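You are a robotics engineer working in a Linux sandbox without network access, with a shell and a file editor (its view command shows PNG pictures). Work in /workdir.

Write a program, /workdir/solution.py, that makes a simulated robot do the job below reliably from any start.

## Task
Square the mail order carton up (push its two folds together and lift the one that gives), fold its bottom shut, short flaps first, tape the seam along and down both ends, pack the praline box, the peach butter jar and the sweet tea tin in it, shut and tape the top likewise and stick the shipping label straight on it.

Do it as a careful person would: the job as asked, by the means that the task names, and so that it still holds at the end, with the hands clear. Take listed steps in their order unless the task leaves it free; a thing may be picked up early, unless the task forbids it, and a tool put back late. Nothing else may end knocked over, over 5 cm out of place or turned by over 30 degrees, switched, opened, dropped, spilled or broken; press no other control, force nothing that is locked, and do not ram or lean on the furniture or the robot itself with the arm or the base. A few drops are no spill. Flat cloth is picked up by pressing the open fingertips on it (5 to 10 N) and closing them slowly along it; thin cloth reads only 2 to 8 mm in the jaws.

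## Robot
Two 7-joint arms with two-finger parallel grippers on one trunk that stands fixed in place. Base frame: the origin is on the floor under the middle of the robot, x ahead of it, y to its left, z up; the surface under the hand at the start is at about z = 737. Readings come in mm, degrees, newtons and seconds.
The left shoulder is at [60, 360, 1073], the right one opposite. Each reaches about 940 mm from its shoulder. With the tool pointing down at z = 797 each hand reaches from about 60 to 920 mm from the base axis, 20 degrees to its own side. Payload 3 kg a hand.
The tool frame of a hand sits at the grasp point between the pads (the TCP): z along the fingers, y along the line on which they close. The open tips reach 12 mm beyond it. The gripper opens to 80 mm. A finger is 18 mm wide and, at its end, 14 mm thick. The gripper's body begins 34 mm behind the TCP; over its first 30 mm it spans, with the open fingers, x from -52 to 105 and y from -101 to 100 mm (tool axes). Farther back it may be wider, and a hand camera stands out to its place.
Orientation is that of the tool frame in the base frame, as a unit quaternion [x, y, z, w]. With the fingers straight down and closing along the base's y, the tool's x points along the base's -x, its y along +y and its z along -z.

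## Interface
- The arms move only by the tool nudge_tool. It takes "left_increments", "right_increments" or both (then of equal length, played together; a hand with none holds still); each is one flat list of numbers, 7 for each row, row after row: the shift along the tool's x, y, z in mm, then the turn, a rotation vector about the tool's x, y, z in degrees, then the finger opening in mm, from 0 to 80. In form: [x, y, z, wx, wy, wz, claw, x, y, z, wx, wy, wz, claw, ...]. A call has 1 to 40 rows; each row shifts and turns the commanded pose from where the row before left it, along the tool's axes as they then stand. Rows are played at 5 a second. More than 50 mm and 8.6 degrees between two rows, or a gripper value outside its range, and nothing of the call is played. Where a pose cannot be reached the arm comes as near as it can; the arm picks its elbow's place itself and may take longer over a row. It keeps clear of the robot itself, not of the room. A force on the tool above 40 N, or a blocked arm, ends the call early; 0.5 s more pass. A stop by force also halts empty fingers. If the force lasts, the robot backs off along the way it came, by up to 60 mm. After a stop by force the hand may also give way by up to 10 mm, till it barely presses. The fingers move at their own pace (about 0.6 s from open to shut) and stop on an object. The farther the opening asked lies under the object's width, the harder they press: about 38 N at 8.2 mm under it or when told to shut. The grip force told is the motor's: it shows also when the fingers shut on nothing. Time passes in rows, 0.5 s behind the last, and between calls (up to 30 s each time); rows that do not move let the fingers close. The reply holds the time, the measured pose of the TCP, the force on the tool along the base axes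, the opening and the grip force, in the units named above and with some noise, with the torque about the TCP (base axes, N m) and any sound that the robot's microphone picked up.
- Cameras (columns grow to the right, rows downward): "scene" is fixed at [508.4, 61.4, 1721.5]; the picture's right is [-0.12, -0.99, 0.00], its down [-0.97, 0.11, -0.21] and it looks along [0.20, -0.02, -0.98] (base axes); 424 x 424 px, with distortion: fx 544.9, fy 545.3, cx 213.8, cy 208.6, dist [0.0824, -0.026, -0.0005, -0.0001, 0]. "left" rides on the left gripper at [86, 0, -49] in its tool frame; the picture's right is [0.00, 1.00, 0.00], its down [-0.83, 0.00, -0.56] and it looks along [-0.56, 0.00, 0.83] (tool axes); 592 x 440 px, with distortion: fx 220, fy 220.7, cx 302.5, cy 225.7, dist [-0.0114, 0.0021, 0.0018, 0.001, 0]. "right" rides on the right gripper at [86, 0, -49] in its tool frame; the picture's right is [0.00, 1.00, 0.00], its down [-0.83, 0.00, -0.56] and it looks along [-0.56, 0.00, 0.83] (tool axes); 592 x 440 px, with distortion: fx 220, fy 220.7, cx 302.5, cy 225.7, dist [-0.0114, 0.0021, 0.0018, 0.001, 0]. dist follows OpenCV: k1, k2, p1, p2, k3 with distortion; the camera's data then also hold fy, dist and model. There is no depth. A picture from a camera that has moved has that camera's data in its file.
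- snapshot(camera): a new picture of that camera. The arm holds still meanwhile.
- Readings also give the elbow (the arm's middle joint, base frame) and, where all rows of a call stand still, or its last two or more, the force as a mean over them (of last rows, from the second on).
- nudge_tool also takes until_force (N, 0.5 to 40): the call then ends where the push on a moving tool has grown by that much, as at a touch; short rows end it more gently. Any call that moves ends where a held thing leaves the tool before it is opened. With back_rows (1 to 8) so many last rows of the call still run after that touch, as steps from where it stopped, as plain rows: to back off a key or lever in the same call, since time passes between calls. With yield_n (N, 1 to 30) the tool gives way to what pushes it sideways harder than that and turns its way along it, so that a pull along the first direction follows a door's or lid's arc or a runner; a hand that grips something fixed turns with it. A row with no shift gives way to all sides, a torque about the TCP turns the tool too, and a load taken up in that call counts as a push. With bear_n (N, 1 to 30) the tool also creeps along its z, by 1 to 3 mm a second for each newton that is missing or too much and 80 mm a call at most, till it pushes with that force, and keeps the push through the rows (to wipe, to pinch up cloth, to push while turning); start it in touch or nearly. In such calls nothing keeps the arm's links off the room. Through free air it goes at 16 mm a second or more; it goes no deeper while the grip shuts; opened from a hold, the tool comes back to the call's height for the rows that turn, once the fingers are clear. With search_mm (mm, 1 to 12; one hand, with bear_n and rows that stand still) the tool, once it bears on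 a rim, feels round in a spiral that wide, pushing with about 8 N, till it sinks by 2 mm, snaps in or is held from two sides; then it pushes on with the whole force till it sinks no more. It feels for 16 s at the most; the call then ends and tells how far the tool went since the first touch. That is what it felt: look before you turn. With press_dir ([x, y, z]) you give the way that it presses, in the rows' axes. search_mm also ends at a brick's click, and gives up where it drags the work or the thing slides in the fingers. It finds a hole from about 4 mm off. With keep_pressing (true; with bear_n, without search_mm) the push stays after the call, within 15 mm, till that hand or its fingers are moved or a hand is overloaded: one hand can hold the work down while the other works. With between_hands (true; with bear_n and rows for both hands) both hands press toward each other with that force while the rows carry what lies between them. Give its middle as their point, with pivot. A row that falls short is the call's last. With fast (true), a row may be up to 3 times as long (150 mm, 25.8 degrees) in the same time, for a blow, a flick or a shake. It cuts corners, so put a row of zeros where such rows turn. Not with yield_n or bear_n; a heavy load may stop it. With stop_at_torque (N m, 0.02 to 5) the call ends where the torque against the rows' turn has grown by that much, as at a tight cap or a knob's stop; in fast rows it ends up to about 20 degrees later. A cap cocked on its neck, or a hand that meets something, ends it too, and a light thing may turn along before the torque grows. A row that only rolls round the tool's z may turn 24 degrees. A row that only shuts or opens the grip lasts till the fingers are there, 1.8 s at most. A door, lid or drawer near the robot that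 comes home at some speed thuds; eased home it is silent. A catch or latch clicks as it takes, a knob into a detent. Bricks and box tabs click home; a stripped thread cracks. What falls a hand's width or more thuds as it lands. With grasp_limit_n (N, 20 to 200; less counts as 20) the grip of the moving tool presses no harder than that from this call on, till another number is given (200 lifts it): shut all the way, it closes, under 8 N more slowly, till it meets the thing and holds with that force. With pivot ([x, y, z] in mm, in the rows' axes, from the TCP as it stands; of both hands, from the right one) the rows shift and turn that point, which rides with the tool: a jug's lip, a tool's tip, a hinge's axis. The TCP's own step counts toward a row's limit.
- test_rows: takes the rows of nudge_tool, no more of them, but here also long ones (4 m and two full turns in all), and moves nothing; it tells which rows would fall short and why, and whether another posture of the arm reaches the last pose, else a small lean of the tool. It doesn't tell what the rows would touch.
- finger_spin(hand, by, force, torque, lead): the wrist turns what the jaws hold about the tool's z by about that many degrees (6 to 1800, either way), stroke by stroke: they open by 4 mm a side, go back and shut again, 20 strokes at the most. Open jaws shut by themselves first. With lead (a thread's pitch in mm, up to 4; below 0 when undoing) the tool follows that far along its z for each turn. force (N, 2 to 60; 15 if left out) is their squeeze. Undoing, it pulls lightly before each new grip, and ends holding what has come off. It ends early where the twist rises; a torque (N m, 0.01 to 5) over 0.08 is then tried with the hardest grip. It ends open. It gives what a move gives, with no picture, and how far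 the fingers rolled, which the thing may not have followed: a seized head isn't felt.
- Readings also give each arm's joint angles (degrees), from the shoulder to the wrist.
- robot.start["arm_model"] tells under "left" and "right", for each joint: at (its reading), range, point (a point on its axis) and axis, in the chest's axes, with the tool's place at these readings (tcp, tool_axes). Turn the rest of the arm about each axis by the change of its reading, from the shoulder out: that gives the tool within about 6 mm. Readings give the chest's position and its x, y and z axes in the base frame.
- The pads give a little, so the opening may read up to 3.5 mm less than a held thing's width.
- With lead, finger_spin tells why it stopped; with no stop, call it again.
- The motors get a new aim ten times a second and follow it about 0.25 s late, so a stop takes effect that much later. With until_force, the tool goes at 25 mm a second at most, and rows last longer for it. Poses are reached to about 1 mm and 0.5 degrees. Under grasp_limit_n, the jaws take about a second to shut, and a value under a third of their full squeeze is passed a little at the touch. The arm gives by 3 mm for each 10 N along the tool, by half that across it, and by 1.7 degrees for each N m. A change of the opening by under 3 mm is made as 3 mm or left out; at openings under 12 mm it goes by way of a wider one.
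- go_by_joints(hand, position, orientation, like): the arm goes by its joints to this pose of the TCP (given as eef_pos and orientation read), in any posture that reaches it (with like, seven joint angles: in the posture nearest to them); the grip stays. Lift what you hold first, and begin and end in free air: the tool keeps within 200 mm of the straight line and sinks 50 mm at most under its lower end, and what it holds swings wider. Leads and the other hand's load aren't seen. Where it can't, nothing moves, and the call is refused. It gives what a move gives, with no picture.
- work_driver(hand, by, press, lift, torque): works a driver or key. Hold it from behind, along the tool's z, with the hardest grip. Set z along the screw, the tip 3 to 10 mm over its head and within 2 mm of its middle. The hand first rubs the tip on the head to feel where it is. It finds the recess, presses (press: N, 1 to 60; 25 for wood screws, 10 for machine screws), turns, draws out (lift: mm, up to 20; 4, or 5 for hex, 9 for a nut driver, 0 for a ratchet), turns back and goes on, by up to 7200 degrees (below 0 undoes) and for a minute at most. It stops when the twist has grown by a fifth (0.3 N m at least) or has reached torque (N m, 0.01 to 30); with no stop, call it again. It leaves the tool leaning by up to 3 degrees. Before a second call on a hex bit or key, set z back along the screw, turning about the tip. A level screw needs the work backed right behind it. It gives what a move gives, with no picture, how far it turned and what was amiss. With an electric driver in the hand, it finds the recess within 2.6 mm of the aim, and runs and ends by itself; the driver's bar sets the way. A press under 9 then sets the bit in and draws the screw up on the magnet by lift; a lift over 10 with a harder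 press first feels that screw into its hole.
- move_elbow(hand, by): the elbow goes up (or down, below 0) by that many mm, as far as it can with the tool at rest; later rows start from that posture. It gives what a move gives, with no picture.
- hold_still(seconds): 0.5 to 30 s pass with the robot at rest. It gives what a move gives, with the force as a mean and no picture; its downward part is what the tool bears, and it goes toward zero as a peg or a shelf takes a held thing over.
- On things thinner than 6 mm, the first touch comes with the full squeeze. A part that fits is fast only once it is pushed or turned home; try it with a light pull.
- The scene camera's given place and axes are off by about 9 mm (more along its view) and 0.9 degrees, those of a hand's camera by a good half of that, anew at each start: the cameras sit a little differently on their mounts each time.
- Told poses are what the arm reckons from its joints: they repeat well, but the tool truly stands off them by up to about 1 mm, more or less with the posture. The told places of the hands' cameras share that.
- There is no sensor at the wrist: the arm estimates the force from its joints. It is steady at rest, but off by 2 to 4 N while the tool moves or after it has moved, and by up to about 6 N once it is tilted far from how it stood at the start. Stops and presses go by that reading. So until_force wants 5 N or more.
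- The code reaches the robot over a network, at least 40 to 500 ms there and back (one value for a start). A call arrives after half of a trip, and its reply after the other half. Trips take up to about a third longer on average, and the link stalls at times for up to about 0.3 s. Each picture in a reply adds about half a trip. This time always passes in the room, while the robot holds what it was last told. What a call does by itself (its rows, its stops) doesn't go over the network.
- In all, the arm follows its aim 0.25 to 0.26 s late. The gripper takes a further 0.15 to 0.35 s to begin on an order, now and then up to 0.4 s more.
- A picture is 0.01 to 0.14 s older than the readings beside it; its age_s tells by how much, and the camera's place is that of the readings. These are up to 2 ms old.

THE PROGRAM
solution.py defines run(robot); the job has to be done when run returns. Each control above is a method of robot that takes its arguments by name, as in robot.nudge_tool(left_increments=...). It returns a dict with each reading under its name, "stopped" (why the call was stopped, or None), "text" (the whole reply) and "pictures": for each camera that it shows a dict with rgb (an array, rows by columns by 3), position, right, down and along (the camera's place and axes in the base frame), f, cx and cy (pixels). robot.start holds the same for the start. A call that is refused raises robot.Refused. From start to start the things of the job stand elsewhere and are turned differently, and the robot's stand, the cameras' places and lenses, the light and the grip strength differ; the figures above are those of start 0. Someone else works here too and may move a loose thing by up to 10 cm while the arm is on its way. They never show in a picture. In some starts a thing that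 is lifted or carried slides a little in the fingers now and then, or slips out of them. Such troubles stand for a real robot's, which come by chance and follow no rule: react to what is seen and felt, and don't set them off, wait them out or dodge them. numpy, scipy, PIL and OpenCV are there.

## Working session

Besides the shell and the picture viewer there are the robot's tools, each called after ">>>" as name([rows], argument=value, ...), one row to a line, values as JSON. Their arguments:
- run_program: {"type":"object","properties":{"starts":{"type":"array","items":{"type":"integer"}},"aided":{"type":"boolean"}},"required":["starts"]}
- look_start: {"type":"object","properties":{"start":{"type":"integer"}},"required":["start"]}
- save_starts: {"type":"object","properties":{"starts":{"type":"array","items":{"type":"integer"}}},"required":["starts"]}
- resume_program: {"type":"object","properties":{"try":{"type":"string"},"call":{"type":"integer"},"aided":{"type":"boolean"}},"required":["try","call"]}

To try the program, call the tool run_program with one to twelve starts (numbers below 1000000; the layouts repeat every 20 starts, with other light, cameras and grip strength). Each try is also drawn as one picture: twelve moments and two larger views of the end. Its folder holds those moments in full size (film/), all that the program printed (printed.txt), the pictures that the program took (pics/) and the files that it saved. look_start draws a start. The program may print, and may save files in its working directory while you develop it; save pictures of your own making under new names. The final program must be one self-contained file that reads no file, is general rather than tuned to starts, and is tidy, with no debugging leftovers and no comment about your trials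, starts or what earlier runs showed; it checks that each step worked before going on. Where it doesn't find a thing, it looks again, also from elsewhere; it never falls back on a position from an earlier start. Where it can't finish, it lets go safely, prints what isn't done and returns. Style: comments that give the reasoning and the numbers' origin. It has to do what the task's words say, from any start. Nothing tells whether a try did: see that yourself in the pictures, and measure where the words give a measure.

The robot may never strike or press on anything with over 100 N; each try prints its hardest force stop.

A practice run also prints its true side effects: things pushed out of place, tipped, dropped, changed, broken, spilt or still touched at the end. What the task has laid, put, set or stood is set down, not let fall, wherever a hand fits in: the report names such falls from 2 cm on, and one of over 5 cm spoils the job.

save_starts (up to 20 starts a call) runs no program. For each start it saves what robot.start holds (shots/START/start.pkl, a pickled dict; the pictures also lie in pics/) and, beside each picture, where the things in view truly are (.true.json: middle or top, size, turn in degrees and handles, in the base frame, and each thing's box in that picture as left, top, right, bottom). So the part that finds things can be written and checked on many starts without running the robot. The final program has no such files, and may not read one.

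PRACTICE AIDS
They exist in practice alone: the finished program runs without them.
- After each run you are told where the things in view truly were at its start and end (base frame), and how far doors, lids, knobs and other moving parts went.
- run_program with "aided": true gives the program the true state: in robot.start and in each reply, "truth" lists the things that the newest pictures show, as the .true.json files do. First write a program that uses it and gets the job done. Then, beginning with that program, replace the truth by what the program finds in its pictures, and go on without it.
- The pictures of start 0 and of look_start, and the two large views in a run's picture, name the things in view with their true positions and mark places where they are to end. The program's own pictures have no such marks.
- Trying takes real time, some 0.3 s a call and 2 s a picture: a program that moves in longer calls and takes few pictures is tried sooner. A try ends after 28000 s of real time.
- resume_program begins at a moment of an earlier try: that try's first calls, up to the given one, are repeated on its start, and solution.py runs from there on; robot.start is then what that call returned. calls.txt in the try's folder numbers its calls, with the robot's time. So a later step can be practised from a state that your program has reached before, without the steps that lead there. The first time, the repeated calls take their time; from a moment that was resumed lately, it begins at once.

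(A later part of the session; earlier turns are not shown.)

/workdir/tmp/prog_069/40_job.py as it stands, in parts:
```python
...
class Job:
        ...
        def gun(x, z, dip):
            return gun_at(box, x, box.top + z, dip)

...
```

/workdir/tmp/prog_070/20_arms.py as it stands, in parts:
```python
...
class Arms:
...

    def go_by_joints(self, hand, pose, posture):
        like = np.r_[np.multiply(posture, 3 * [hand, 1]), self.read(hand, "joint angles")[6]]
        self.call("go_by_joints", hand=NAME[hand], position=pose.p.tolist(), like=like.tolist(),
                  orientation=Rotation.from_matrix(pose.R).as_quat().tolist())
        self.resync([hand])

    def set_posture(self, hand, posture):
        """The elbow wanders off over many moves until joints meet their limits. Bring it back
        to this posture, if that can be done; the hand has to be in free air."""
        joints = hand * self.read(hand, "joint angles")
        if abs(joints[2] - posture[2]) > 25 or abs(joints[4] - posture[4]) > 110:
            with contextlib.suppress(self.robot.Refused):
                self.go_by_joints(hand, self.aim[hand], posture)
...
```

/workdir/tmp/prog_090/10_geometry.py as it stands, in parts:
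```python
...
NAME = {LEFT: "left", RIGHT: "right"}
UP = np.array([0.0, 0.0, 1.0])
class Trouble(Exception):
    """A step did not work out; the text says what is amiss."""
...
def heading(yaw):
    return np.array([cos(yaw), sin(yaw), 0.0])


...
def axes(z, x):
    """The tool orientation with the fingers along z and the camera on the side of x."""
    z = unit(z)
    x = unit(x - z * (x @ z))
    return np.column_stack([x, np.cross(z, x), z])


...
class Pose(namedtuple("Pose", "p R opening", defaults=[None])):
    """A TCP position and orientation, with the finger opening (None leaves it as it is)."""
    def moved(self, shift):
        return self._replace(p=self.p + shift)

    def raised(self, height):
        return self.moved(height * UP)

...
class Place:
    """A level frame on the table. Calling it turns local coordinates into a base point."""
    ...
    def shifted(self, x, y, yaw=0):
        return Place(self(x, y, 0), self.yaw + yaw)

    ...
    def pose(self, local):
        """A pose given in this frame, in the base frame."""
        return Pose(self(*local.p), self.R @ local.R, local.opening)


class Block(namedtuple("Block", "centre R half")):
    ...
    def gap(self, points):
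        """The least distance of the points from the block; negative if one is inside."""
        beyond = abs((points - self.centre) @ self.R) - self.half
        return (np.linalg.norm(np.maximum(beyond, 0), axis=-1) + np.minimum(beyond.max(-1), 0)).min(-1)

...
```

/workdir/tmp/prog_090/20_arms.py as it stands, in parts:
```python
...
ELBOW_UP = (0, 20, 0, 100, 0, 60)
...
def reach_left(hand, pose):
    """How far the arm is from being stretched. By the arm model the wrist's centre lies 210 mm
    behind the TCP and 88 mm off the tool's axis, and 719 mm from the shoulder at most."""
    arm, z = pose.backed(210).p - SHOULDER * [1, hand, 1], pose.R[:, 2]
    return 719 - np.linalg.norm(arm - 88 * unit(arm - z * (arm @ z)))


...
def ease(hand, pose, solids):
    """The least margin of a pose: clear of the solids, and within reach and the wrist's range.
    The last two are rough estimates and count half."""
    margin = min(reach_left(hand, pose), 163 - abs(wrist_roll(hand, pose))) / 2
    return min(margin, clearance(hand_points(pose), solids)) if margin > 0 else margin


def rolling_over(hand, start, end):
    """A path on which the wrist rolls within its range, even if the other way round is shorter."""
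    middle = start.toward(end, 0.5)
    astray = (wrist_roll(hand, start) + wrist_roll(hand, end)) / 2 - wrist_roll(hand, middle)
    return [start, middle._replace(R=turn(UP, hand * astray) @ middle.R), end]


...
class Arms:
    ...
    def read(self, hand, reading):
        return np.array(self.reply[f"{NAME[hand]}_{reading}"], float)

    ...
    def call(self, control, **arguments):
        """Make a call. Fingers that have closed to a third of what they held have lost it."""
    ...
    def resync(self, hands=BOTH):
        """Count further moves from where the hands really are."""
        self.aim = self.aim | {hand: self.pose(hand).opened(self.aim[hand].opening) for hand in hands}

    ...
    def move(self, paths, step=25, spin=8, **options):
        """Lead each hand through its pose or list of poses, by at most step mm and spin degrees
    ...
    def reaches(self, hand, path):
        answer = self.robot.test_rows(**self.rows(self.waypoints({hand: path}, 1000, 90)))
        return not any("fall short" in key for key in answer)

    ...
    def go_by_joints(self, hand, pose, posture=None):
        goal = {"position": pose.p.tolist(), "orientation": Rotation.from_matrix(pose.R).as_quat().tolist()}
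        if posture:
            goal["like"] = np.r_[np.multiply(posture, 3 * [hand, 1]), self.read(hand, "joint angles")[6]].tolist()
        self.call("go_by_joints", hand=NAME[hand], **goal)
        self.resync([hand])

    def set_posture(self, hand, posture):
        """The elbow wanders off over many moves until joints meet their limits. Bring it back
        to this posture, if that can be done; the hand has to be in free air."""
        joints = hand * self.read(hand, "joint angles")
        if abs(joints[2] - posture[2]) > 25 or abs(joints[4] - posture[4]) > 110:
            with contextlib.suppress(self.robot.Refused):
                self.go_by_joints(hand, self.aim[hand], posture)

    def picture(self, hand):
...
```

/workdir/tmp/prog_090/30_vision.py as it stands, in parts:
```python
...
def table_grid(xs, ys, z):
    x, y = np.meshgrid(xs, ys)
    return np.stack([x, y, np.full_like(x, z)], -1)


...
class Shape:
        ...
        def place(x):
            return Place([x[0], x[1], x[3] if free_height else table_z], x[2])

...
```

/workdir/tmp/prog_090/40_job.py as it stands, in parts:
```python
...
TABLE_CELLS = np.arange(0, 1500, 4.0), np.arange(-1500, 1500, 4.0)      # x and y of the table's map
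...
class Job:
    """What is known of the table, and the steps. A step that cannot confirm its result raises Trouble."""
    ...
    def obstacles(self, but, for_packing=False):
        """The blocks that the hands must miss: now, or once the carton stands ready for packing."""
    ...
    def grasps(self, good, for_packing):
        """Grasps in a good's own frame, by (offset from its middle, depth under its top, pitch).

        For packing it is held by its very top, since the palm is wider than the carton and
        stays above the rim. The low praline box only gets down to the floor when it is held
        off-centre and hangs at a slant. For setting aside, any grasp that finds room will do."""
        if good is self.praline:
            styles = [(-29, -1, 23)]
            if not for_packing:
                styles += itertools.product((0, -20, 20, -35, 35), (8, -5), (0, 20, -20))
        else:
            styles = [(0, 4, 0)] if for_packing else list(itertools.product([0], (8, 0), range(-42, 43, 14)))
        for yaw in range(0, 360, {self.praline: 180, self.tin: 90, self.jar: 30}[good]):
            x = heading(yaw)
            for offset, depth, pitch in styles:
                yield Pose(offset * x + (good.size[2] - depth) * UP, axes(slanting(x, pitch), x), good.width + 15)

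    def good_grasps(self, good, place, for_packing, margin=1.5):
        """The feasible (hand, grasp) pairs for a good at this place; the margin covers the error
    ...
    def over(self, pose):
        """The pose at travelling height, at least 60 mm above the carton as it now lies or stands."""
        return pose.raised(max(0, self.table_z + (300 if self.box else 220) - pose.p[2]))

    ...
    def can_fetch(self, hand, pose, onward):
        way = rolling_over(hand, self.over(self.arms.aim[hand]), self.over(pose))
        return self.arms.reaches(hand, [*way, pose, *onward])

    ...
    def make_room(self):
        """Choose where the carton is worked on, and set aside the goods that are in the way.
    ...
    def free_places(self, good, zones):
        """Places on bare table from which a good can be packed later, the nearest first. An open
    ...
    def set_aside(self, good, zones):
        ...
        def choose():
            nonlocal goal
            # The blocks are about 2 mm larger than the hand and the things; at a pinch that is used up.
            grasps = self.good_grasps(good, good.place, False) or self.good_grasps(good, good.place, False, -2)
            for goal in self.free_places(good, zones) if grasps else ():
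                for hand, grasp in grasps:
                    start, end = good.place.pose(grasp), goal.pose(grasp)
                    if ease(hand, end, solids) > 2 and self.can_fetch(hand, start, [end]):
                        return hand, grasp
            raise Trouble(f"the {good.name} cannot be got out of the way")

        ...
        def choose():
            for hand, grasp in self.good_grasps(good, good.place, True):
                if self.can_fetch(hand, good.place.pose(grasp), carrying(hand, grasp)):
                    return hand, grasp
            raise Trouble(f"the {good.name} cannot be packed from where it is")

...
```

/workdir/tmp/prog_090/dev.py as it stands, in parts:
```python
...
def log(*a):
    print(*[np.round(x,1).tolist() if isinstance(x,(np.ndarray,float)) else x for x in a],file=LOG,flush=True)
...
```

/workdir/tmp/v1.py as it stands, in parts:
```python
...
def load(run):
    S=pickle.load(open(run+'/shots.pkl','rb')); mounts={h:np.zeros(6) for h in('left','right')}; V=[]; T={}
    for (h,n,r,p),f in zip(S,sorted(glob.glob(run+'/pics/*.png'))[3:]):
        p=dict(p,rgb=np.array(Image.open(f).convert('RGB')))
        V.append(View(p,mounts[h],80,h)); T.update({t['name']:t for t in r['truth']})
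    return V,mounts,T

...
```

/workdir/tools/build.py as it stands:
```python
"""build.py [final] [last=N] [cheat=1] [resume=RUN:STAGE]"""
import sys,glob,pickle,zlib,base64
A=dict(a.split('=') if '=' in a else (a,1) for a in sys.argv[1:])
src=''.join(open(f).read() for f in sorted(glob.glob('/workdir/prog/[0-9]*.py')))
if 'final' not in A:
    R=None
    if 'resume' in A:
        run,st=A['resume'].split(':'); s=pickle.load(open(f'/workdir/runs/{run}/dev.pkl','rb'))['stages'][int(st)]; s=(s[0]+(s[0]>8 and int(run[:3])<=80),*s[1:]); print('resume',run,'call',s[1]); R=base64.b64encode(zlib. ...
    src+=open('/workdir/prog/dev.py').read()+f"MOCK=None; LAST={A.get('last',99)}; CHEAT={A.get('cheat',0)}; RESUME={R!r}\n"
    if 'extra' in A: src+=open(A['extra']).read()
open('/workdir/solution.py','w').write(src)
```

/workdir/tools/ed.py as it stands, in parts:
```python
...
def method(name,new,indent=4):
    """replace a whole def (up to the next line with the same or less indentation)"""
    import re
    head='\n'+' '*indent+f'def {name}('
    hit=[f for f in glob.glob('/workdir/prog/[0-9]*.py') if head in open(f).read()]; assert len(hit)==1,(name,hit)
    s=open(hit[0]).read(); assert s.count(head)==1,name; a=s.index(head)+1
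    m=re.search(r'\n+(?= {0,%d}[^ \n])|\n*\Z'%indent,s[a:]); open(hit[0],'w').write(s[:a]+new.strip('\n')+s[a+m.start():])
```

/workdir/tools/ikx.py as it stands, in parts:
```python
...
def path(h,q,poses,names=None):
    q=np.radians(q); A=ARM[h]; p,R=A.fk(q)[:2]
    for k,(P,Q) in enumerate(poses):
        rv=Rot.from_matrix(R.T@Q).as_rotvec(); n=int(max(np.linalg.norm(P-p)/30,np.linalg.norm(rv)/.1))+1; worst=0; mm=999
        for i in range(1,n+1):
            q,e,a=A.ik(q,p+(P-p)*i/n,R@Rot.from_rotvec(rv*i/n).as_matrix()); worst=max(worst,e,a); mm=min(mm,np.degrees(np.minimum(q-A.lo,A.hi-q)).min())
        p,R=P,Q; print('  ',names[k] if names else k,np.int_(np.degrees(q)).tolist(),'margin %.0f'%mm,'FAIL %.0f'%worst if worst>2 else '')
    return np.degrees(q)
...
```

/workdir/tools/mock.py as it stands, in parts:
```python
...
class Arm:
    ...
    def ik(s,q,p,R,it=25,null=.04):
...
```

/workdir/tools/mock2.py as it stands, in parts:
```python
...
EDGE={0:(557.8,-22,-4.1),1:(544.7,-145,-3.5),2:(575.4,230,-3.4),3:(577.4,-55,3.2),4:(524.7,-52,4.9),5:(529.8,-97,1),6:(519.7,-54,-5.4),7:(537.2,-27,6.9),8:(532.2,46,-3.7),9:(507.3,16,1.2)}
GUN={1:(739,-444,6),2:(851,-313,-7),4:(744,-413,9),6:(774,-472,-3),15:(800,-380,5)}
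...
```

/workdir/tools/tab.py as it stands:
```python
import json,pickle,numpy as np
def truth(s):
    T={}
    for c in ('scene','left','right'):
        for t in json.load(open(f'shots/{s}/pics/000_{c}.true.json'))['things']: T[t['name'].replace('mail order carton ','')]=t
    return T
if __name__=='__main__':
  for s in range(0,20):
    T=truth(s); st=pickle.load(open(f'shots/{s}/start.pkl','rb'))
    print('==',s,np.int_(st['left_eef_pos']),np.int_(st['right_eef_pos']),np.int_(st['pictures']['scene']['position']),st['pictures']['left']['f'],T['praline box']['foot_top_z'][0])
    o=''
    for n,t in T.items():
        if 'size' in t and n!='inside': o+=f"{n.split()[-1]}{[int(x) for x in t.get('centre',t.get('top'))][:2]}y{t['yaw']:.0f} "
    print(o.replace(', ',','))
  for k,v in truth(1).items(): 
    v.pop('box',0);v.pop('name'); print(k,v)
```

```bash
cd /workdir && grep "^==" runs/092_start227/log.txt | cut -c1-200
```

```text
== STAGE 8 tape call 218
== exit [485, -189, 1147] [-76, 85, 116, 132, 132, -29, -62] False
== up [486, -190, 1247] [-76, 71, 121, 119, 155, -32, -73] False
== up p2 R0 +50 [751, -266, 1088] [-9, 22, 3, 102, 87, 71, 15] True
== up p2 R0 +200 [751, -266, 1238] [-3, 14, -4, 95, 84, 74, 31] True
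== up p0 R2 +50 [484, -190, 1198] [-24, -36, 37, 131, 25, 65, -15] True
== up p0 R2 +200 [485, -190, 1348] [-25, -30, 32, 105, 18, 85, -11] True
== up p0 R1 +50 [484, -190, 1198] [-28, -27, 28, 129, 54, 83, -1] True
== up p0 R1 +200 [485, -190, 1348] [-46, -28, 34, 107, 58, 103, 8] True
== up p0 R0 +50 [484, -190, 1197] [5, -31, -2, 149, 89, 63, 22] True
== up p0 R0 +200 [484, -190, 1348] [-2, -36, 3, 135, 82, 69, 43] True
== wrist p2 R2 +50 [751, -266, 1088] [-34, 25, 49, 95, -21, 53, 2] True
== wrist p2 R2 +200 [751, -266, 1238] [-34, 26, 57, 74, -22, 75, 1] True
== wrist p2 R1 +50 [750, -267, 1088] [-39, 36, 50, 85, 16, 66, 10] True
== wrist p2 R1 +200 [751, -267, 1237] [-26, 30, 34, 64, 25, 86, 16] True
== wrist p2 R0 +50 [751, -267, 1088] [-56, 40, 63, 104, 59, 47, 21] True
== wrist p2 R0 +200 [751, -266, 1238] [-18, 14, 13, 95, 80, 71, 31] True
== wrist p0 R2 +50 [484, -190, 1198] [-2, -29, 20, 131, 11, 61, -5] True
== wrist p0 R2 +200 [484, -190, 1347] [-13, -27, 25, 106, 12, 83, -6] True
== wrist p0 R1 +50 [484, -190, 1198] [-25, -26, 25, 130, 54, 81, -1] True
== wrist p0 R1 +200 [484, -190, 1348] [-28, -24, 23, 108, 51, 97, 11] True
== wrist p0 R0 +50 [484, -189, 1197] [-15, -32, 14, 149, 94, 73, 23] True
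== wrist p0 R0 +200 [484, -190, 1348] [-8, -36, 6, 134, 84, 72, 43] True
== free p2 R2 +50 [751, -266, 1087] [35, 20, -32, 95, 17, 52, -20] True
== free p2 R2 +200 [751, -266, 1238] [35, 20, -36, 74, 16, 74, -17] True
== free p2 R1 +50 [751, -266, 1088] [-9, 27, 9, 84, 39, 74, -1] True
== free p2 R1 +200 [751, -267, 1238] [-14, 27, 16, 63, 34, 89, 12] True
== free p2 R0 +50 [751, -267, 1088] [-17, 23, 12, 102, 84, 68, 15] True
== free p2 R0 +200 [752, -266, 1238] [-17, 15, 12, 95, 80, 71, 31] True
== free p0 R2 +50 [485, -190, 1197] [-40, -45, 46, 129, 37, 71, -24] True
== free p0 R2 +200 [484, -190, 1348] [-25, -30, 32, 105, 18, 85, -10] True
== free p0 R1 +50 [484, -190, 1198] [-28, -27, 28, 129, 54, 82, -1] True
== free p0 R1 +200 [484, -190, 1347] [-28, -24, 23, 108, 51, 97, 11] True
== free p0 R0 +50 [484, -190, 1198] [-10, -31, 10, 149, 92, 71, 23] True
== free p0 R0 +200 [485, -190, 1348] [-2, -35, 3, 134, 82, 69, 43] True
== FAILED KeyboardInterrupt() ['PRE:2470']
```

```bash
cd /workdir && export OMP_NUM_THREADS=1 && cat tools/ed.py && python - <<'E'
import sys; sys.path.insert(0,'tools'); from ed import *
method('travel','''    def way_over(self, hand, pose):
        return rolling_over(hand, self.over(self.arms.aim[hand]), self.over(pose))

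    def travel(self, hand, pose, step=36):
        """Bring a hand over a pose. If its wrist would lock on the way, it goes by the joints,
        and 100 mm higher, because such a move may sink by 50 mm and swings the load."""
        for _ in range(2):
            way = self.way_over(hand, pose)
            if self.arms.reaches(hand, way):
                break
            with contextlib.suppress(Unreachable):
                self.move({hand: way[0].raised(100)}, step)
            # From a cramped posture some goals are refused; then one on the way there has to do.
            for posture, at, turned in itertools.product((ELBOW_UP, None), way[::-1], way[::-1]):
                if self.arms.go_by_joints(hand, at.raised(100)._replace(R=turned.R), posture):
                    break
        self.move({hand: self.way_over(hand, pose)}, step, 6 if hand in self.arms.held else 8)
''')
E
grep -n "go_by_joints\|can_fetch\|def way_over" prog/*.py
```

```text
"""tiny edit helper: sub(file, old, new)"""
import glob
def sub(old,new,n=1):
    hit=[f for f in glob.glob('/workdir/prog/*.py') if old in open(f).read()]
    assert len(hit)==1,(hit,old[:60]); s=open(hit[0]).read(); assert n==0 or s.count(old)==n,(s.count(old),old[:60]); open(hit[0],'w').write(s.replace(old,new))
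def method(name,new,indent=4):
    """replace a whole def (up to the next line with the same or less indentation)"""
    import re
    head='\n'+' '*indent+f'def {name}('
    hit=[f for f in glob.glob('/workdir/prog/[0-9]*.py') if head in open(f).read()]; assert len(hit)==1,(name,hit)
    s=open(hit[0]).read(); assert s.count(head)==1,name; a=s.index(head)+1
    m=re.search(r'\n+(?= {0,%d}[^ \n])|\n*\Z'%indent,s[a:]); open(hit[0],'w').write(s[:a]+new.strip('\n')+s[a+m.start():])
prog/20_arms.py:195:    def go_by_joints(self, hand, pose, posture=None):
prog/20_arms.py:199:        self.call("go_by_joints", hand=NAME[hand], **goal)
prog/20_arms.py:208:                self.go_by_joints(hand, self.aim[hand], posture)
prog/40_job.py:235:            if self.can_fetch(hand, start, [*swing, end]):
prog/40_job.py:288:    def way_over(self, hand, pose):
prog/40_job.py:302:                if self.arms.go_by_joints(hand, at.raised(100)._replace(R=turned.R), posture):
prog/40_job.py:306:    def can_fetch(self, hand, pose, onward):
prog/40_job.py:462:            if self.can_fetch(hand, start, [start.moved(shift)]):
prog/40_job.py:485:                    if ease(hand, end, solids) > 2 and self.can_fetch(hand, start, [end]):
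prog/40_job.py:911:            if ends and ease(RIGHT, start, solids + gun.solids()) > 2 and self.can_fetch(RIGHT, start, []):
prog/40_job.py:1071:                if self.can_fetch(hand, good.place.pose(grasp), carrying(hand, grasp)):
```

```bash
cd /workdir && grep -n "set_posture\|ELBOW_OUT" prog/*.py; sed -n 1,180p prog/10_geometry.py
```

```text
prog/20_arms.py:17:ELBOW_OUT = (-45, 80, 88, 120, -78, 80)
prog/20_arms.py:202:    def set_posture(self, hand, posture):
prog/20_arms.py:219:                self.set_posture(hand, ELBOW_UP)
prog/40_job.py:587:        self.arms.set_posture(LEFT, ELBOW_OUT)
prog/40_job.py:784:        self.arms.set_posture(RIGHT, ELBOW_OUT)
prog/40_job.py:1137:        self.arms.set_posture(LEFT, ELBOW_OUT)
"""Put up a flat mail order carton, tape its bottom, pack three goods, tape its top and label it.

Seeing. Only the hand cameras are used: they get close, and they are calibrated against each
other at the outset. Each thing is found by fitting its outline to the pictures' edges. The
"support" of a fit runs from 0 (clutter) to 1 (every edge shows sharply); each least support in
the code is a half to two thirds of what that thing scores in plain view.

Pressing. The force reading is off by up to 6 N, but the arms are springs of about 1.8 N a mm.
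So a push is given as the depth by which a pose lies inside the work, and is felt as the lag
of the hand behind that pose.

Numbers. Those of the hand and the arm come from the robot's description and its arm model,
those of the things from calibrated pictures. Every pose is laid out from these, in the frame
of a thing as it was last seen. Poses named "halfway" only lead a hand round the carton and
set which way its wrist turns. The number after a path is its pace in mm a row: 2 to 5 in
contact, 10 to 20 near things, more in free air.

Each step checks its result. After a mishap the hands let go safely, the table is looked at
anew and the step is done again; if that does not help, run() says what is left undone.
"""
import contextlib
import functools
import itertools
import re
from collections import namedtuple

import cv2
import numpy as np
from scipy.optimize import least_squares, minimize
from scipy.spatial.transform import Rotation

# ======================================================================================
# Geometry (mm, degrees, newtons; base frame unless said otherwise)
# ======================================================================================

LEFT, RIGHT = 1, -1                     # a hand is named by the sign of its side
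BOTH = (LEFT, RIGHT)
NAME = {LEFT: "left", RIGHT: "right"}
UP = np.array([0.0, 0.0, 1.0])


class Trouble(Exception):
    """A step did not work out; the text says what is amiss."""


class Unreachable(Trouble):
    """A hand fell short of its pose."""


def cos(degrees):
    return np.cos(np.radians(degrees))


def sin(degrees):
    return np.sin(np.radians(degrees))


def unit(v):
    return np.asarray(v, float) / np.linalg.norm(v, axis=-1, keepdims=True)


def wrap(angle, period=360):
    """The equivalent angle nearest to zero."""
    return (angle + period / 2) % period - period / 2


def heading(yaw):
    return np.array([cos(yaw), sin(yaw), 0.0])


def slanting(toward, degrees):
    """The direction that is so far off straight down, toward a level direction."""
    return toward * sin(degrees) - UP * cos(degrees)


def turn(axis, degrees):
    return Rotation.from_rotvec(unit(axis) * degrees, degrees=True).as_matrix()


def axes(z, x):
    """The tool orientation with the fingers along z and the camera on the side of x."""
    z = unit(z)
    x = unit(x - z * (x @ z))
    return np.column_stack([x, np.cross(z, x), z])


def steps(start, end, most):
    """Even steps from start to end, both included, none longer than most."""
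    return np.linspace(start, end, int(np.ceil(abs(end - start) / most)) + 1)


class Pose(namedtuple("Pose", "p R opening", defaults=[None])):
    """A TCP position and orientation, with the finger opening (None leaves it as it is)."""

    def moved(self, shift):
        return self._replace(p=self.p + shift)

    def raised(self, height):
        return self.moved(height * UP)

    def backed(self, distance):
        return self.moved(-distance * self.R[:, 2])

    def opened(self, opening):
        return self._replace(opening=opening)

    def turn_to(self, other):
        return Rotation.from_matrix(self.R.T @ other.R).as_rotvec(degrees=True)

    def toward(self, other, fraction):
        turned = Rotation.from_rotvec(fraction * self.turn_to(other), degrees=True).as_matrix()
        opening = self.opening if other.opening is None else other.opening
        return Pose(self.p + fraction * (other.p - self.p), self.R @ turned, opening)


class Place:
    """A level frame on the table. Calling it turns local coordinates into a base point."""

    def __init__(self, origin, yaw):
        self.origin, self.yaw = np.array(origin, float), float(yaw)
        self.ex, self.ey = heading(yaw), heading(yaw + 90)
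        self.R = np.column_stack([self.ex, self.ey, UP])

    def __call__(self, x, y, z):
        return self.origin + self.R @ [x, y, z]

    def local(self, points):
        return (points - self.origin) @ self.R

    def distance(self, other):
        return np.linalg.norm(other.origin - self.origin)

    def shifted(self, x, y, yaw=0):
        return Place(self(x, y, 0), self.yaw + yaw)

    def toward(self, other, fraction):
        origin = self.origin + fraction * (other.origin - self.origin)
        return Place(origin, self.yaw + fraction * (other.yaw - self.yaw))

    def pose(self, local):
        """A pose given in this frame, in the base frame."""
        return Pose(self(*local.p), self.R @ local.R, local.opening)


class Block(namedtuple("Block", "centre R half")):
    """A cuboid: an obstacle for the hands and for the line of sight."""

    def posed(self, origin, R):
        return Block(origin + R @ self.centre, R @ self.R, self.half)

    def gap(self, points):
        """The least distance of the points from the block; negative if one is inside."""
        beyond = abs((points - self.centre) @ self.R) - self.half
        return (np.linalg.norm(np.maximum(beyond, 0), axis=-1) + np.minimum(beyond.max(-1), 0)).min(-1)

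    def hides(self, points, eye):
        """For each point, whether the line from it to the eye passes through the block."""
        start, ray = (points - self.centre) @ self.R, (eye - points) @ self.R + 1e-9
        a, b = ((s * (self.half - 0.3) - start) / ray for s in BOTH)    # its own edges stay visible
        return np.maximum(np.minimum(a, b).max(-1), 0) < np.maximum(a, b).min(-1)

    def edges(self):
        corners = np.array(list(itertools.product(BOTH, repeat=3)))
        return [self.centre + np.array(pair) * self.half @ self.R.T
                for pair in itertools.combinations(corners, 2) if np.sum(pair[0] != pair[1]) == 1]

    def skin(self):
        """Points on its surface, about 12 mm apart."""
        grid = np.array(list(itertools.product(*(steps(-1, 1, 12 / h) for h in self.half))))
        return self.centre + grid[abs(grid).max(1) == 1] * self.half @ self.R.T


def clearance(points, solids):
    return min((solid.gap(points) for solid in solids), default=np.inf)


def block(xs, ys, zs):
    """The upright block that spans these three ranges."""
    low, high = np.sort(np.array([xs, ys, zs], float)).T
    return Block((low + high) / 2, np.eye(3), (high - low) / 2)
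```

```bash
cd /workdir && export OMP_NUM_THREADS=1 && python - <<'E'
import sys; sys.path.insert(0,'tools'); from ed import *
method('go_by_joints','''    def go_by_joints(self, hand, pose, posture):
        """Tells whether the arm found a way; if not, it has not moved."""
        goal = {"position": pose.p.tolist(), "orientation": Rotation.from_matrix(pose.R).as_quat().tolist()}
        if posture:
            goal["like"] = np.r_[np.multiply(posture, 3 * [hand, 1]), self.read(hand, "joint angles")[6]].tolist()
        try:
            self.call("go_by_joints", hand=NAME[hand], **goal)
        except self.robot.Refused:
            return False
        self.resync([hand])
        return True
''')
sub('''            with contextlib.suppress(self.robot.Refused):
                self.go_by_joints(hand, self.aim[hand], posture)
''','''            self.go_by_joints(hand, self.aim[hand], posture)
''')
method('can_fetch','''    def can_fetch(self, hand, pose, onward):
        return self.arms.reaches(hand, [*self.way_over(hand, pose), pose, *onward])
''')
sub('''            styles = [(0, 4, 0)] if for_packing else list(itertools.product([0], (8, 0), range(-42, 43, 14)))
''','''            styles = [(0, 4, 0)] if for_packing else list(itertools.product([0], (8, 0), range(-42, 43, 14)))
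        # Far beyond the reach of an upright hand, the hand lies low and takes it by its near half.
        from_above = Pose(good.place(0, 0, good.size[2]), axes(-UP, heading(0)))
        if not for_packing and max(reach_left(hand, from_above) for hand in BOTH) < -40:
            styles += [(-side * offset, 4, side * pitch)
                       for side in BOTH for offset in (0, 7, 14, 20) for pitch in (42, 54, 66)]
''')
E
cat tools/mockextra.py 2>/dev/null; ls tools; cat > tools/far.py <<'E'
import sys,os; sys.path.insert(0,'/workdir/tools'); os.chdir('/workdir')
import numpy as np,pickle
from tab import truth
from mock2 import EDGE,GUN
from mock import Mock,ARM,Rot
import glob
G={}; exec(''.join(open(f).read() for f in sorted(glob.glob('/workdir/prog/[0-9]*.py'))),G); globals().update({k:v for k,v in G.items() if k!='__name__'})
class M(Mock):
    n=0
    def test_rows(s,**k):
        s.n+=1
        if s.n>60: raise Trouble('many tests')
        (key,rows),=k.items(); h=key.split('_')[0]; p,R=s.cmd[h]; q=s.q[h]
        for r in np.reshape(rows,(-1,7)):
            for f in np.linspace(0,1,8)[1:]: q,e,a=ARM[h].ik(q,p+R@r[:3]*f,R@Rot.from_rotvec(np.radians(r[3:6])*f).as_matrix())
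            p=p+R@r[:3]; R=R@Rot.from_rotvec(np.radians(r[3:6])).as_matrix()
            if e>2 or a>1: return {h+' hand would fall short':1,'text':'short'}
        return {}
def one(a):
    n,x,y,yaw=a; import time; t0=time.time()
    st=pickle.load(open(f'shots/{n}/start.pkl','rb')); T=truth(n); m=M(st); job=Job(m); z=job.table_z=T['praline box']['foot_top_z'][0]
    P=lambda k,d=0:Place([*T[k]['centre'][:2],z],T[k]['yaw']+d); c=P('mail order carton',90); e=EDGE[n]
    job.praline.place,job.jar.place,job.label.place=P('praline box'),P('peach butter jar'),P('shipping label',90); job.tin.place=Place([x,y,z],T['sweet tea tin']['yaw']+yaw)
    job.flat=c.shifted(0,-70); job.edge=Place([e[0],e[1],z],e[2]); job.gun.place=P('red tape gun') if 'red tape gun' in T else Place([*GUN[n][:2],z],GUN[n][2])
    if job.tin.gap(job.obstacles(job.tin))<10: return ''
    cells=table_grid(*TABLE_CELLS,z); job.bare=np.uint8((cells[...,1]<c.origin[1]+430)*(cells[...,1]>c.origin[1]-650))
    class Done(Exception): pass
    def take(good,choose,f):
        h,g=choose(); raise Done(f'{NAME[h]} off{np.linalg.norm(g.p[:2]):.0f} pitch{np.degrees(np.arccos(-g.R[2,2])):.0f} camz{g.R[2,0]:.1f} reach{reach_left(h,good.place.pose(g)):.0f} goal{[np.int_(x.cell_contents.origin[:2]).tolist() for x in choose.__closure__ if isinstance(x.cell_contents,Place)]}')
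    job.take=take; job.push_free=lambda g:0
    try: job.make_room(); r='none'
    except (Done,Trouble) as ex: r=str(ex)
    return f'{a} d{np.hypot(x-60,y-360):.0f} {r} tests{m.n} {time.time()-t0:.0f}s'
if __name__=='__main__':
    from multiprocessing import Pool
    C=[(2,908,158,0),(2,900,67,0),(2,900,67,15),(2,900,67,-15),(2,920,100,0),(2,940,158,0),(2,960,190,0),(2,930,70,0),(18,866,63,0),(18,900,50,0),(18,880,0,0),(18,900,-20,0),(18,920,63,0)]
    for o in Pool(2).imap(one,C): print(o,flush=True)
E
python tools/far.py
```

```text
boxfit.py
boxway.py
build.py
drop_src.py
drops.py
dv.py
ed.py
edges.py
exitq.py
exitsim.py
gl.sh
ikx.py
inhand.py
joints.py
last.sh
lg.sh
mc.py
mkstate.py
mock.py
mock2.py
moved.py
plan.py
post.py
pral.py
proof.py
qs.py
rep.py
roller.py
same.py
selfc.py
selfm.py
sheet.py
tab.py
tapes.py
tr.py
vis.py
(2, 908, 158, 0) d872 left off20 pitch42 camz0.7 reach30 goal[[759, 393]] tests1 1s
(2, 900, 67, 0) d890 left off20 pitch54 camz0.8 reach12 goal[[759, 393]] tests1 2s
(2, 900, 67, 15) d890 left off20 pitch54 camz-0.8 reach27 goal[[759, 393]] tests1 1s
(2, 900, 67, -15) d890 left off14 pitch54 camz0.8 reach25 goal[[790, 407]] tests1 2s
(2, 920, 100, 0) d898 left off20 pitch54 camz0.8 reach7 goal[[759, 393]] tests1 1s
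(2, 940, 158, 0) d903 left off20 pitch54 camz0.8 reach8 goal[[759, 393]] tests1 1s
(2, 960, 190, 0) d916 many tests tests61 4s
(2, 930, 70, 0) d917 the sweet tea tin cannot be got out of the way tests0 1s
(18, 866, 63, 0) d859 left off20 pitch54 camz0.8 reach3 goal[[745, 286]] tests1 1s
(18, 900, 50, 0) d895 many tests tests61 4s
(18, 880, 0, 0) d896 left off20 pitch42 camz-0.7 reach16 goal[[760, 284]] tests1 1s
(18, 900, -20, 0) d922 right off20 pitch54 camz-0.8 reach17 goal[[687, 306]] tests1 2s
(18, 920, 63, 0) d910 many tests tests61 3s
```

```bash
cd /workdir && export OMP_NUM_THREADS=1 && python - <<'E'
import sys; sys.path.insert(0,'tools'); from ed import *
sub('''            for goal in self.free_places(good, zones) if grasps else ():
                for hand, grasp in grasps:
                    start, end = good.place.pose(grasp), goal.pose(grasp)
                    if ease(hand, end, solids) > 2 and self.can_fetch(hand, start, [end]):
                        return hand, grasp
''','''            plans = ((place, hand, grasp) for place in self.free_places(good, zones) for hand, grasp in grasps
                     if ease(hand, place.pose(grasp), solids) > 2)
            for goal, hand, grasp in itertools.islice(plans, 20 * len(grasps)):     # each costs a call
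                if self.can_fetch(hand, good.place.pose(grasp), [goal.pose(grasp)]):
                    return hand, grasp
''')
sub("for offset in (0, 7, 14, 20) for pitch","for offset in (0, 9, 18) for pitch")
E
python tools/far.py; python tools/build.py last=1
```

```text
(2, 908, 158, 0) d872 left off18 pitch42 camz0.7 reach28 goal[[759, 393]] tests1 1s
(2, 900, 67, 0) d890 left off18 pitch54 camz0.8 reach11 goal[[759, 393]] tests1 2s
(2, 900, 67, 15) d890 left off18 pitch54 camz-0.8 reach25 goal[[759, 393]] tests1 2s
(2, 900, 67, -15) d890 left off18 pitch54 camz0.8 reach28 goal[[790, 407]] tests1 2s
(2, 920, 100, 0) d898 left off18 pitch54 camz0.8 reach6 goal[[759, 393]] tests1 1s
(2, 940, 158, 0) d903 left off18 pitch54 camz0.8 reach7 goal[[759, 393]] tests1 1s
(2, 960, 190, 0) d916 the sweet tea tin cannot be got out of the way tests40 3s
(2, 930, 70, 0) d917 the sweet tea tin cannot be got out of the way tests0 1s
(18, 866, 63, 0) d859 left off0 pitch28 camz0.5 reach15 goal[[823, 309]] tests2 1s
(18, 900, 50, 0) d895 many tests tests61 4s
(18, 880, 0, 0) d896 left off18 pitch42 camz-0.7 reach15 goal[[760, 284]] tests1 1s
(18, 900, -20, 0) d922 right off18 pitch54 camz0.8 reach15 goal[[687, 306]] tests1 2s
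(18, 920, 63, 0) d910 many tests tests61 4s
```

>>> run_program(starts=[222,2,18], aided=true)

```text
start 222: the program ran to its end; ended at 112 s after 60 calls; force stops 0; side effects: none; picture: runs/093_start222/film.png
truly, at the start (base frame, mm): mail order carton middle [701.0, 49.0, 733.0], turned -100.0 degrees; praline box middle [691.0, 300.0, 751.0], turned -85.0 degrees; mail order carton inside top [657.0, 57.0, 805.0], turned -100.0 degrees; peach butter jar middle [626.0, -240.0, 764.0], turned -58.0 degrees; sweet tea tin middle [908.0, 158.0, 765.0], turned -66.0 degrees; shipping label middle [835.0, 303.0, 806.0], turned -77.0 degrees; mail order carton back bottom flap middle [591.0, -73.0, 742.0], turned to 0.0 degrees (shut 90.0, open 0.0); mail order carton back wall middle [676.0, -88.0, 742.0], turned to 178.0 degrees (shut 90.0, open 0.0); mail order carton back top flap middle [760.0, -104.0, 742.0], turned to 0.0 degrees (shut 90.0, open 0.0); mail order carton front bottom flap middle [616.0, 65.0, 733.0], turned to 0.0 degrees (shut 90.0, open 0.0); mail order carton left bottom flap middle [625.0, 94.0, 739.0], turned to 0.0 degrees (shut 90.0, open 0.0); mail order carton left wall middle [706.0, 79.0, 739.0], turned to 2.0 degrees (shut 90.0, open 0.0); mail order carton front top flap middle [786.0, 34.0, 733.0], turned to 0.0 degrees (shut 90.0, open 0.0); mail order carton left top flap middle [787.0, 64.0, 739.0], turned to 0.0 degrees (shut 90.0, open 0.0); red tape gun middle [851.0, -312.0, 760.0], turned -7.0 degrees
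truly, at the end (base frame, mm): praline box middle [691.0, 300.0, 751.0], turned -85.0 degrees; mail order carton inside top [657.0, 57.0, 805.0], turned -100.0 degrees; peach butter jar middle [672.0, -381.0, 764.0], turned -58.0 degrees; sweet tea tin middle [822.0, 422.0, 765.0], turned -65.0 degrees; shipping label middle [835.0, 303.0, 806.0], turned -77.0 degrees; mail order carton right bottom flap middle [589.0, -103.0, 736.0], turned to -0.0 degrees (shut 90.0, open 0.0); mail order carton left bottom flap middle [625.0, 94.0, 739.0], turned to 0.0 degrees (shut 90.0, open 0.0); mail order carton back bottom flap middle [591.0, -73.0, 742.0], turned to 0.0 degrees (shut 90.0, open 0.0); mail order carton right wall middle [670.0, -118.0, 736.0], turned to 2.0 degrees (shut 90.0, open 0.0); mail order carton back wall middle [676.0, -88.0, 742.0], turned to 178.0 degrees (shut 90.0, open 0.0); mail order carton front bottom flap middle [616.0, 65.0, 733.0], turned to 0.0 degrees (shut 90.0, open 0.0); mail order carton left wall middle [706.0, 79.0, 739.0], turned to 2.0 degrees (shut 90.0, open 0.0); mail order carton right top flap middle [751.0, -133.0, 736.0], turned to -0.0 degrees (shut 90.0, open 0.0); mail order carton back top flap middle [760.0, -104.0, 742.0], turned to 0.0 degrees (shut 90.0, open 0.0); label feeder middle [865.0, 310.0, 769.0], turned -77.0 degrees; mail order carton left top flap middle [787.0, 64.0, 739.0], turned to 0.0 degrees (shut 90.0, open 0.0)
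truly, parts that move: mail order carton back bottom flap turns from 90 (shut) to 0 (open) degrees: 0 at the start, 0 to 0 on the way, 0 at the end; mail order carton back wall turns from 90 (shut) to 0 (open) degrees: 178 at the start, 178 to 178 on the way, 178 at the end; mail order carton back top flap turns from 90 (shut) to 0 (open) degrees: 0 at the start, 0 to 0 on the way, 0 at the end; mail order carton front bottom flap turns from 90 (shut) to 0 (open) degrees: 0 at the start, 0 to 0 on the way, 0 at the end; mail order carton left bottom flap turns from 90 (shut) to 0 (open) degrees: 0 at the start, 0 to 0 on the way, 0 at the end; mail order carton left wall turns from 90 (shut) to 0 (open) degrees: 2 at the start, 2 to 2 on the way, 2 at the end; mail order carton front top flap turns from 90 (shut) to 0 (open) degrees: 0 at the start, 0 to 0 on the way, 0 at the end; mail order carton left top flap turns from 90 (shut) to 0 (open) degrees: 0 at the start, 0 to 0 on the way, 0 at the end

start 2: the program ran to its end; ended at 483 s after 291 calls; force stops 0; side effects: none; picture: runs/093_start2/film.png
truly, at the start (base frame, mm): mail order carton middle [701.0, 49.0, 742.0], turned -100.0 degrees; praline box middle [691.0, 300.0, 760.0], turned -85.0 degrees; mail order carton inside top [657.0, 57.0, 813.0], turned -100.0 degrees; peach butter jar middle [626.0, -241.0, 773.0], turned -58.0 degrees; sweet tea tin middle [908.0, 158.0, 773.0], turned -66.0 degrees; shipping label middle [835.0, 303.0, 815.0], turned -77.0 degrees; mail order carton back bottom flap middle [591.0, -73.0, 751.0], turned to 0.0 degrees (shut 90.0, open 0.0); mail order carton back wall middle [676.0, -88.0, 751.0], turned to 178.0 degrees (shut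 90.0, open 0.0); mail order carton left bottom flap middle [625.0, 94.0, 748.0], turned to 0.0 degrees (shut 90.0, open 0.0); mail order carton back top flap middle [760.0, -104.0, 751.0], turned to 0.0 degrees (shut 90.0, open 0.0); mail order carton front bottom flap middle [616.0, 65.0, 742.0], turned to 0.0 degrees (shut 90.0, open 0.0); mail order carton left wall middle [706.0, 79.0, 748.0], turned to 2.0 degrees (shut 90.0, open 0.0); label feeder middle [865.0, 310.0, 777.0], turned -77.0 degrees
truly, at the end (base frame, mm): mail order carton middle [701.0, 49.0, 742.0], turned -100.0 degrees; praline box middle [691.0, 300.0, 760.0], turned -85.0 degrees; mail order carton inside top [657.0, 57.0, 813.0], turned -100.0 degrees; peach butter jar middle [626.0, -241.0, 773.0], turned -58.0 degrees; sweet tea tin middle [931.0, 63.0, 773.0], turned -65.0 degrees; shipping label middle [835.0, 303.0, 815.0], turned -77.0 degrees; mail order carton left bottom flap middle [625.0, 94.0, 748.0], turned to 0.0 degrees (shut 90.0, open 0.0); mail order carton right bottom flap middle [589.0, -103.0, 744.0], turned to -0.0 degrees (shut 90.0, open 0.0); mail order carton back bottom flap middle [591.0, -73.0, 751.0], turned to 0.0 degrees (shut 90.0, open 0.0); mail order carton right wall middle [670.0, -118.0, 744.0], turned to 2.0 degrees (shut 90.0, open 0.0); mail order carton front bottom flap middle [616.0, 65.0, 742.0], turned to 0.0 degrees (shut 90.0, open 0.0); mail order carton back wall middle [676.0, -88.0, 751.0], turned to 178.0 degrees (shut 90.0, open 0.0); mail order carton left wall middle [706.0, 79.0, 748.0], turned to 2.0 degrees (shut 90.0, open 0.0); mail order carton right top flap middle [751.0, -133.0, 744.0], turned to -0.0 degrees (shut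 90.0, open 0.0); mail order carton back top flap middle [760.0, -104.0, 751.0], turned to 0.0 degrees (shut 90.0, open 0.0); mail order carton left top flap middle [787.0, 64.0, 748.0], turned to 0.0 degrees (shut 90.0, open 0.0)
truly, parts that move: mail order carton back bottom flap turns from 90 (shut) to 0 (open) degrees: 0 at the start, 0 to 0 on the way, 0 at the end; mail order carton back wall turns from 90 (shut) to 0 (open) degrees: 178 at the start, 178 to 178 on the way, 178 at the end; mail order carton left bottom flap turns from 90 (shut) to 0 (open) degrees: 0 at the start, 0 to 0 on the way, 0 at the end; mail order carton back top flap turns from 90 (shut) to 0 (open) degrees: 0 at the start, 0 to 0 on the way, 0 at the end; mail order carton front bottom flap turns from 90 (shut) to 0 (open) degrees: 0 at the start, 0 to 0 on the way, 0 at the end; mail order carton left wall turns from 90 (shut) to 0 (open) degrees: 2 at the start, 2 to 2 on the way, 2 at the end; mail order carton left top flap turns from 90 (shut) to 0 (open) degrees: 0 at the start, 0 to 0 on the way, 0 at the end; mail order carton front top flap turns from 90 (shut) to 0 (open) degrees: 0 at the start, 0 to 0 on the way, 0 at the end
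Trying to make room for the carton: the sweet tea tin cannot be got out of the way.
Trying to make room for the carton: the sweet tea tin cannot be got out of the way.
Trying to make room for the carton: the sweet tea tin cannot be got out of the way.
Trying to make room for the carton: the sweet tea tin cannot be got out of the way.

start 18: the program ran to its end; ended at 124 s after 82 calls; force stops 0; side effects: none; picture: runs/093_start18/film.png
truly, at the start (base frame, mm): mail order carton middle [724.0, -71.0, 735.0], turned -82.0 degrees; praline box middle [696.0, 199.0, 753.0], turned 112.0 degrees; mail order carton inside top [680.0, -78.0, 806.0], turned -82.0 degrees; peach butter jar middle [605.0, -316.0, 766.0], turned -113.0 degrees; sweet tea tin middle [866.0, 63.0, 766.0], turned 40.0 degrees; shipping label middle [833.0, 190.0, 808.0], turned -104.0 degrees; mail order carton back bottom flap middle [659.0, -223.0, 743.0], turned to 0.0 degrees (shut 90.0, open 0.0); mail order carton left bottom flap middle [638.0, -54.0, 741.0], turned to 0.0 degrees (shut 90.0, open 0.0); mail order carton front bottom flap middle [638.0, -84.0, 735.0], turned to 0.0 degrees (shut 90.0, open 0.0); red tape gun middle [710.0, -413.0, 762.0], turned -6.0 degrees; mail order carton back wall middle [744.0, -210.0, 743.0], turned to 178.0 degrees (shut 90.0, open 0.0); mail order carton left wall middle [719.0, -42.0, 741.0], turned to 2.0 degrees (shut 90.0, open 0.0); label feeder middle [863.0, 183.0, 770.0], turned -104.0 degrees; mail order carton left top flap middle [801.0, -29.0, 741.0], turned to 0.0 degrees (shut 90.0, open 0.0)
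truly, at the end (base frame, mm): mail order carton middle [724.0, -71.0, 735.0], turned -82.0 degrees; praline box middle [693.0, 210.0, 753.0], turned 172.0 degrees; mail order carton inside top [680.0, -78.0, 806.0], turned -82.0 degrees; sweet tea tin middle [778.0, 293.0, 766.0], turned 71.0 degrees; shipping label middle [833.0, 190.0, 808.0], turned -104.0 degrees; mail order carton back bottom flap middle [659.0, -223.0, 743.0], turned to 0.0 degrees (shut 90.0, open 0.0); mail order carton back wall middle [744.0, -210.0, 743.0], turned to 178.0 degrees (shut 90.0, open 0.0); red tape gun middle [710.0, -413.0, 762.0], turned -6.0 degrees; mail order carton front bottom flap middle [638.0, -84.0, 735.0], turned to 0.0 degrees (shut 90.0, open 0.0); mail order carton left bottom flap middle [638.0, -54.0, 741.0], turned to 0.0 degrees (shut 90.0, open 0.0); label feeder middle [863.0, 183.0, 770.0], turned -104.0 degrees; mail order carton left wall middle [719.0, -42.0, 741.0], turned to 2.0 degrees (shut 90.0, open 0.0); mail order carton back top flap middle [830.0, -197.0, 743.0], turned to 0.0 degrees (shut 90.0, open 0.0)
truly, parts that move: mail order carton back bottom flap turns from 90 (shut) to 0 (open) degrees: 0 at the start, 0 to 0 on the way, 0 at the end; mail order carton left bottom flap turns from 90 (shut) to 0 (open) degrees: 0 at the start, 0 to 0 on the way, 0 at the end; mail order carton front bottom flap turns from 90 (shut) to 0 (open) degrees: 0 at the start, 0 to 0 on the way, 0 at the end; mail order carton back wall turns from 90 (shut) to 0 (open) degrees: 178 at the start, 178 to 178 on the way, 178 at the end; mail order carton left wall turns from 90 (shut) to 0 (open) degrees: 2 at the start, 2 to 2 on the way, 2 at the end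; mail order carton left top flap turns from 90 (shut) to 0 (open) degrees: 0 at the start, 0 to 0 on the way, 0 at the end; mail order carton back top flap turns from 90 (shut) to 0 (open) degrees: 0 at the start, 0 to 0 on the way, 0 at the end; mail order carton front top flap turns from 90 (shut) to 0 (open) degrees: 0 at the start, 0 to 0 on the way, 0 at the end
```

```bash
cd /workdir && export OMP_NUM_THREADS=1 && grep -h "!!\|close_on\|put_down" runs/093_start222/log.txt | head -12 | cut -c1-170; grep -h "!!\|^==" runs/093_start2/log.txt | head -5 | cut -c1-170; python - <<'E'
import glob,re
n=0;c={}
for f in glob.glob('runs/0[6-9]*/log.txt'):
    s=open(f).read()
    if '== STAGE 0' not in s or '== STAGE 2' not in s and '093' not in f: continue
    n+=1
    for m in re.finditer(r'!! \d+ (\w+):\d+ (.*?) moved \[(.*?), (.*?), (.*?)\]',s):
        if m[1] in('take','travel') and abs(float(m[5]))<2 and (float(m[3])**2+float(m[4])**2)>400: c.setdefault(m[2],[]).append((int(f.split('start')[1].split('/')[0])%20,round(float(m[3])),round(float(m[4]))))
print(n,c)
E
```

```text
#30 close_on:1395 nu t59 l[0,0,1]F[-1,-1,3]w62 r[0,0,0]F[-2,0,-1]w80 w2 b[0 ? 0 ?] t[0 -0 0 0] in[657,57,805] y-100 
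#31 close_on:1396 nu t61 l[0,0,1]F[0,-1,4]w51 r[0,0,0]F[-2,0,-1]w80 w2 b[0 ? 0 ?] t[0 -0 0 0] in[657,57,805] y-100 
#33 put_down:1407 nu t68 l[0,-1,2]F[0,0,3]w51 r[0,0,0]F[-2,2,1]w80 w2 b[0 -0 ? 0] t[0 -0 ? 0] in[657,57,805] y-100 
#34 put_down:1410 nu t70 l[-1,-1,1]F[0,-1,3]w65 r[0,0,0]F[-2,2,1]w80 w2 b[0 -0 ? 0] t[0 -0 ? 0] in[657,57,805] y-100 
#35 put_down:1412 nu t72 l[0,-1,1]F[-1,0,1]w65 r[0,0,0]F[-2,2,1]w80 w2 b[0 -0 ? 0] t[0 -0 ? 0] in[657,57,805] y-100 
#50 close_on:1395 nu t94 l[1,-1,1]F[-1,0,1]w80 r[0,1,0]F[-2,-2,0]w62 w2 b[0 -0 0 0] t[? -0 0 0] in[657,57,805] y-100 
#51 close_on:1396 nu t96 l[1,-1,1]F[-1,0,1]w80 r[0,0,1]F[0,0,-1]w44 w2 b[0 -0 0 0] t[? -0 0 0] in[657,57,805] y-100 
#53 put_down:1407 nu t101 l[1,-1,1]F[-1,0,1]w80 r[1,0,1]F[-2,1,0]w44 w? b[0 -0 ? 0] t[? -0 ? 0] in[657,57,805] y-100 
#54 put_down:1410 nu t103 l[1,-1,1]F[-1,1,1]w80 r[1,0,1]F[-1,-1,2]w58 w? b[0 -0 ? 0] t[? -0 ? 0] in[657,57,805] y-100 
#55 put_down:1412 nu t104 l[1,-1,1]F[-1,1,1]w80 r[1,1,0]F[-1,-2,-1]w58 w? b[0 -0 ? 0] t[? -0 ? 0] in[657,57,805] y-100 
== STAGE 0 survey call 0
== STAGE 1 make_room call 20
!! 27 take:1381 sweet tea tin moved [13.0, -55.0, 1.0] tilt 0
!! 28 take:1382 sweet tea tin moved [10.0, -40.0, -1.0] tilt 0
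== TROUBLE Trouble('the sweet tea tin cannot be got out of the way') ['make_room:1445', 'clear_spot:1477', 'set_aside:1551', 'take:1377', 'choose:1549']
85 {'sweet tea tin': [(9, -54, 12), (9, -29, 5), (2, 13, -55), (2, 10, -40), (19, 47, 20), (1, 28, -69), (1, 8, -21)], 'peach butter jar': [(12, 71, 3), (9, 53, -13), (2, -9, -62), (2, -4, -30), (12, 2, -61)], 'praline box': [(12, 32, 49), (12, 12, 19), (9, 39, 42), (13, -56, 25), (7, 16, -66)]}
```

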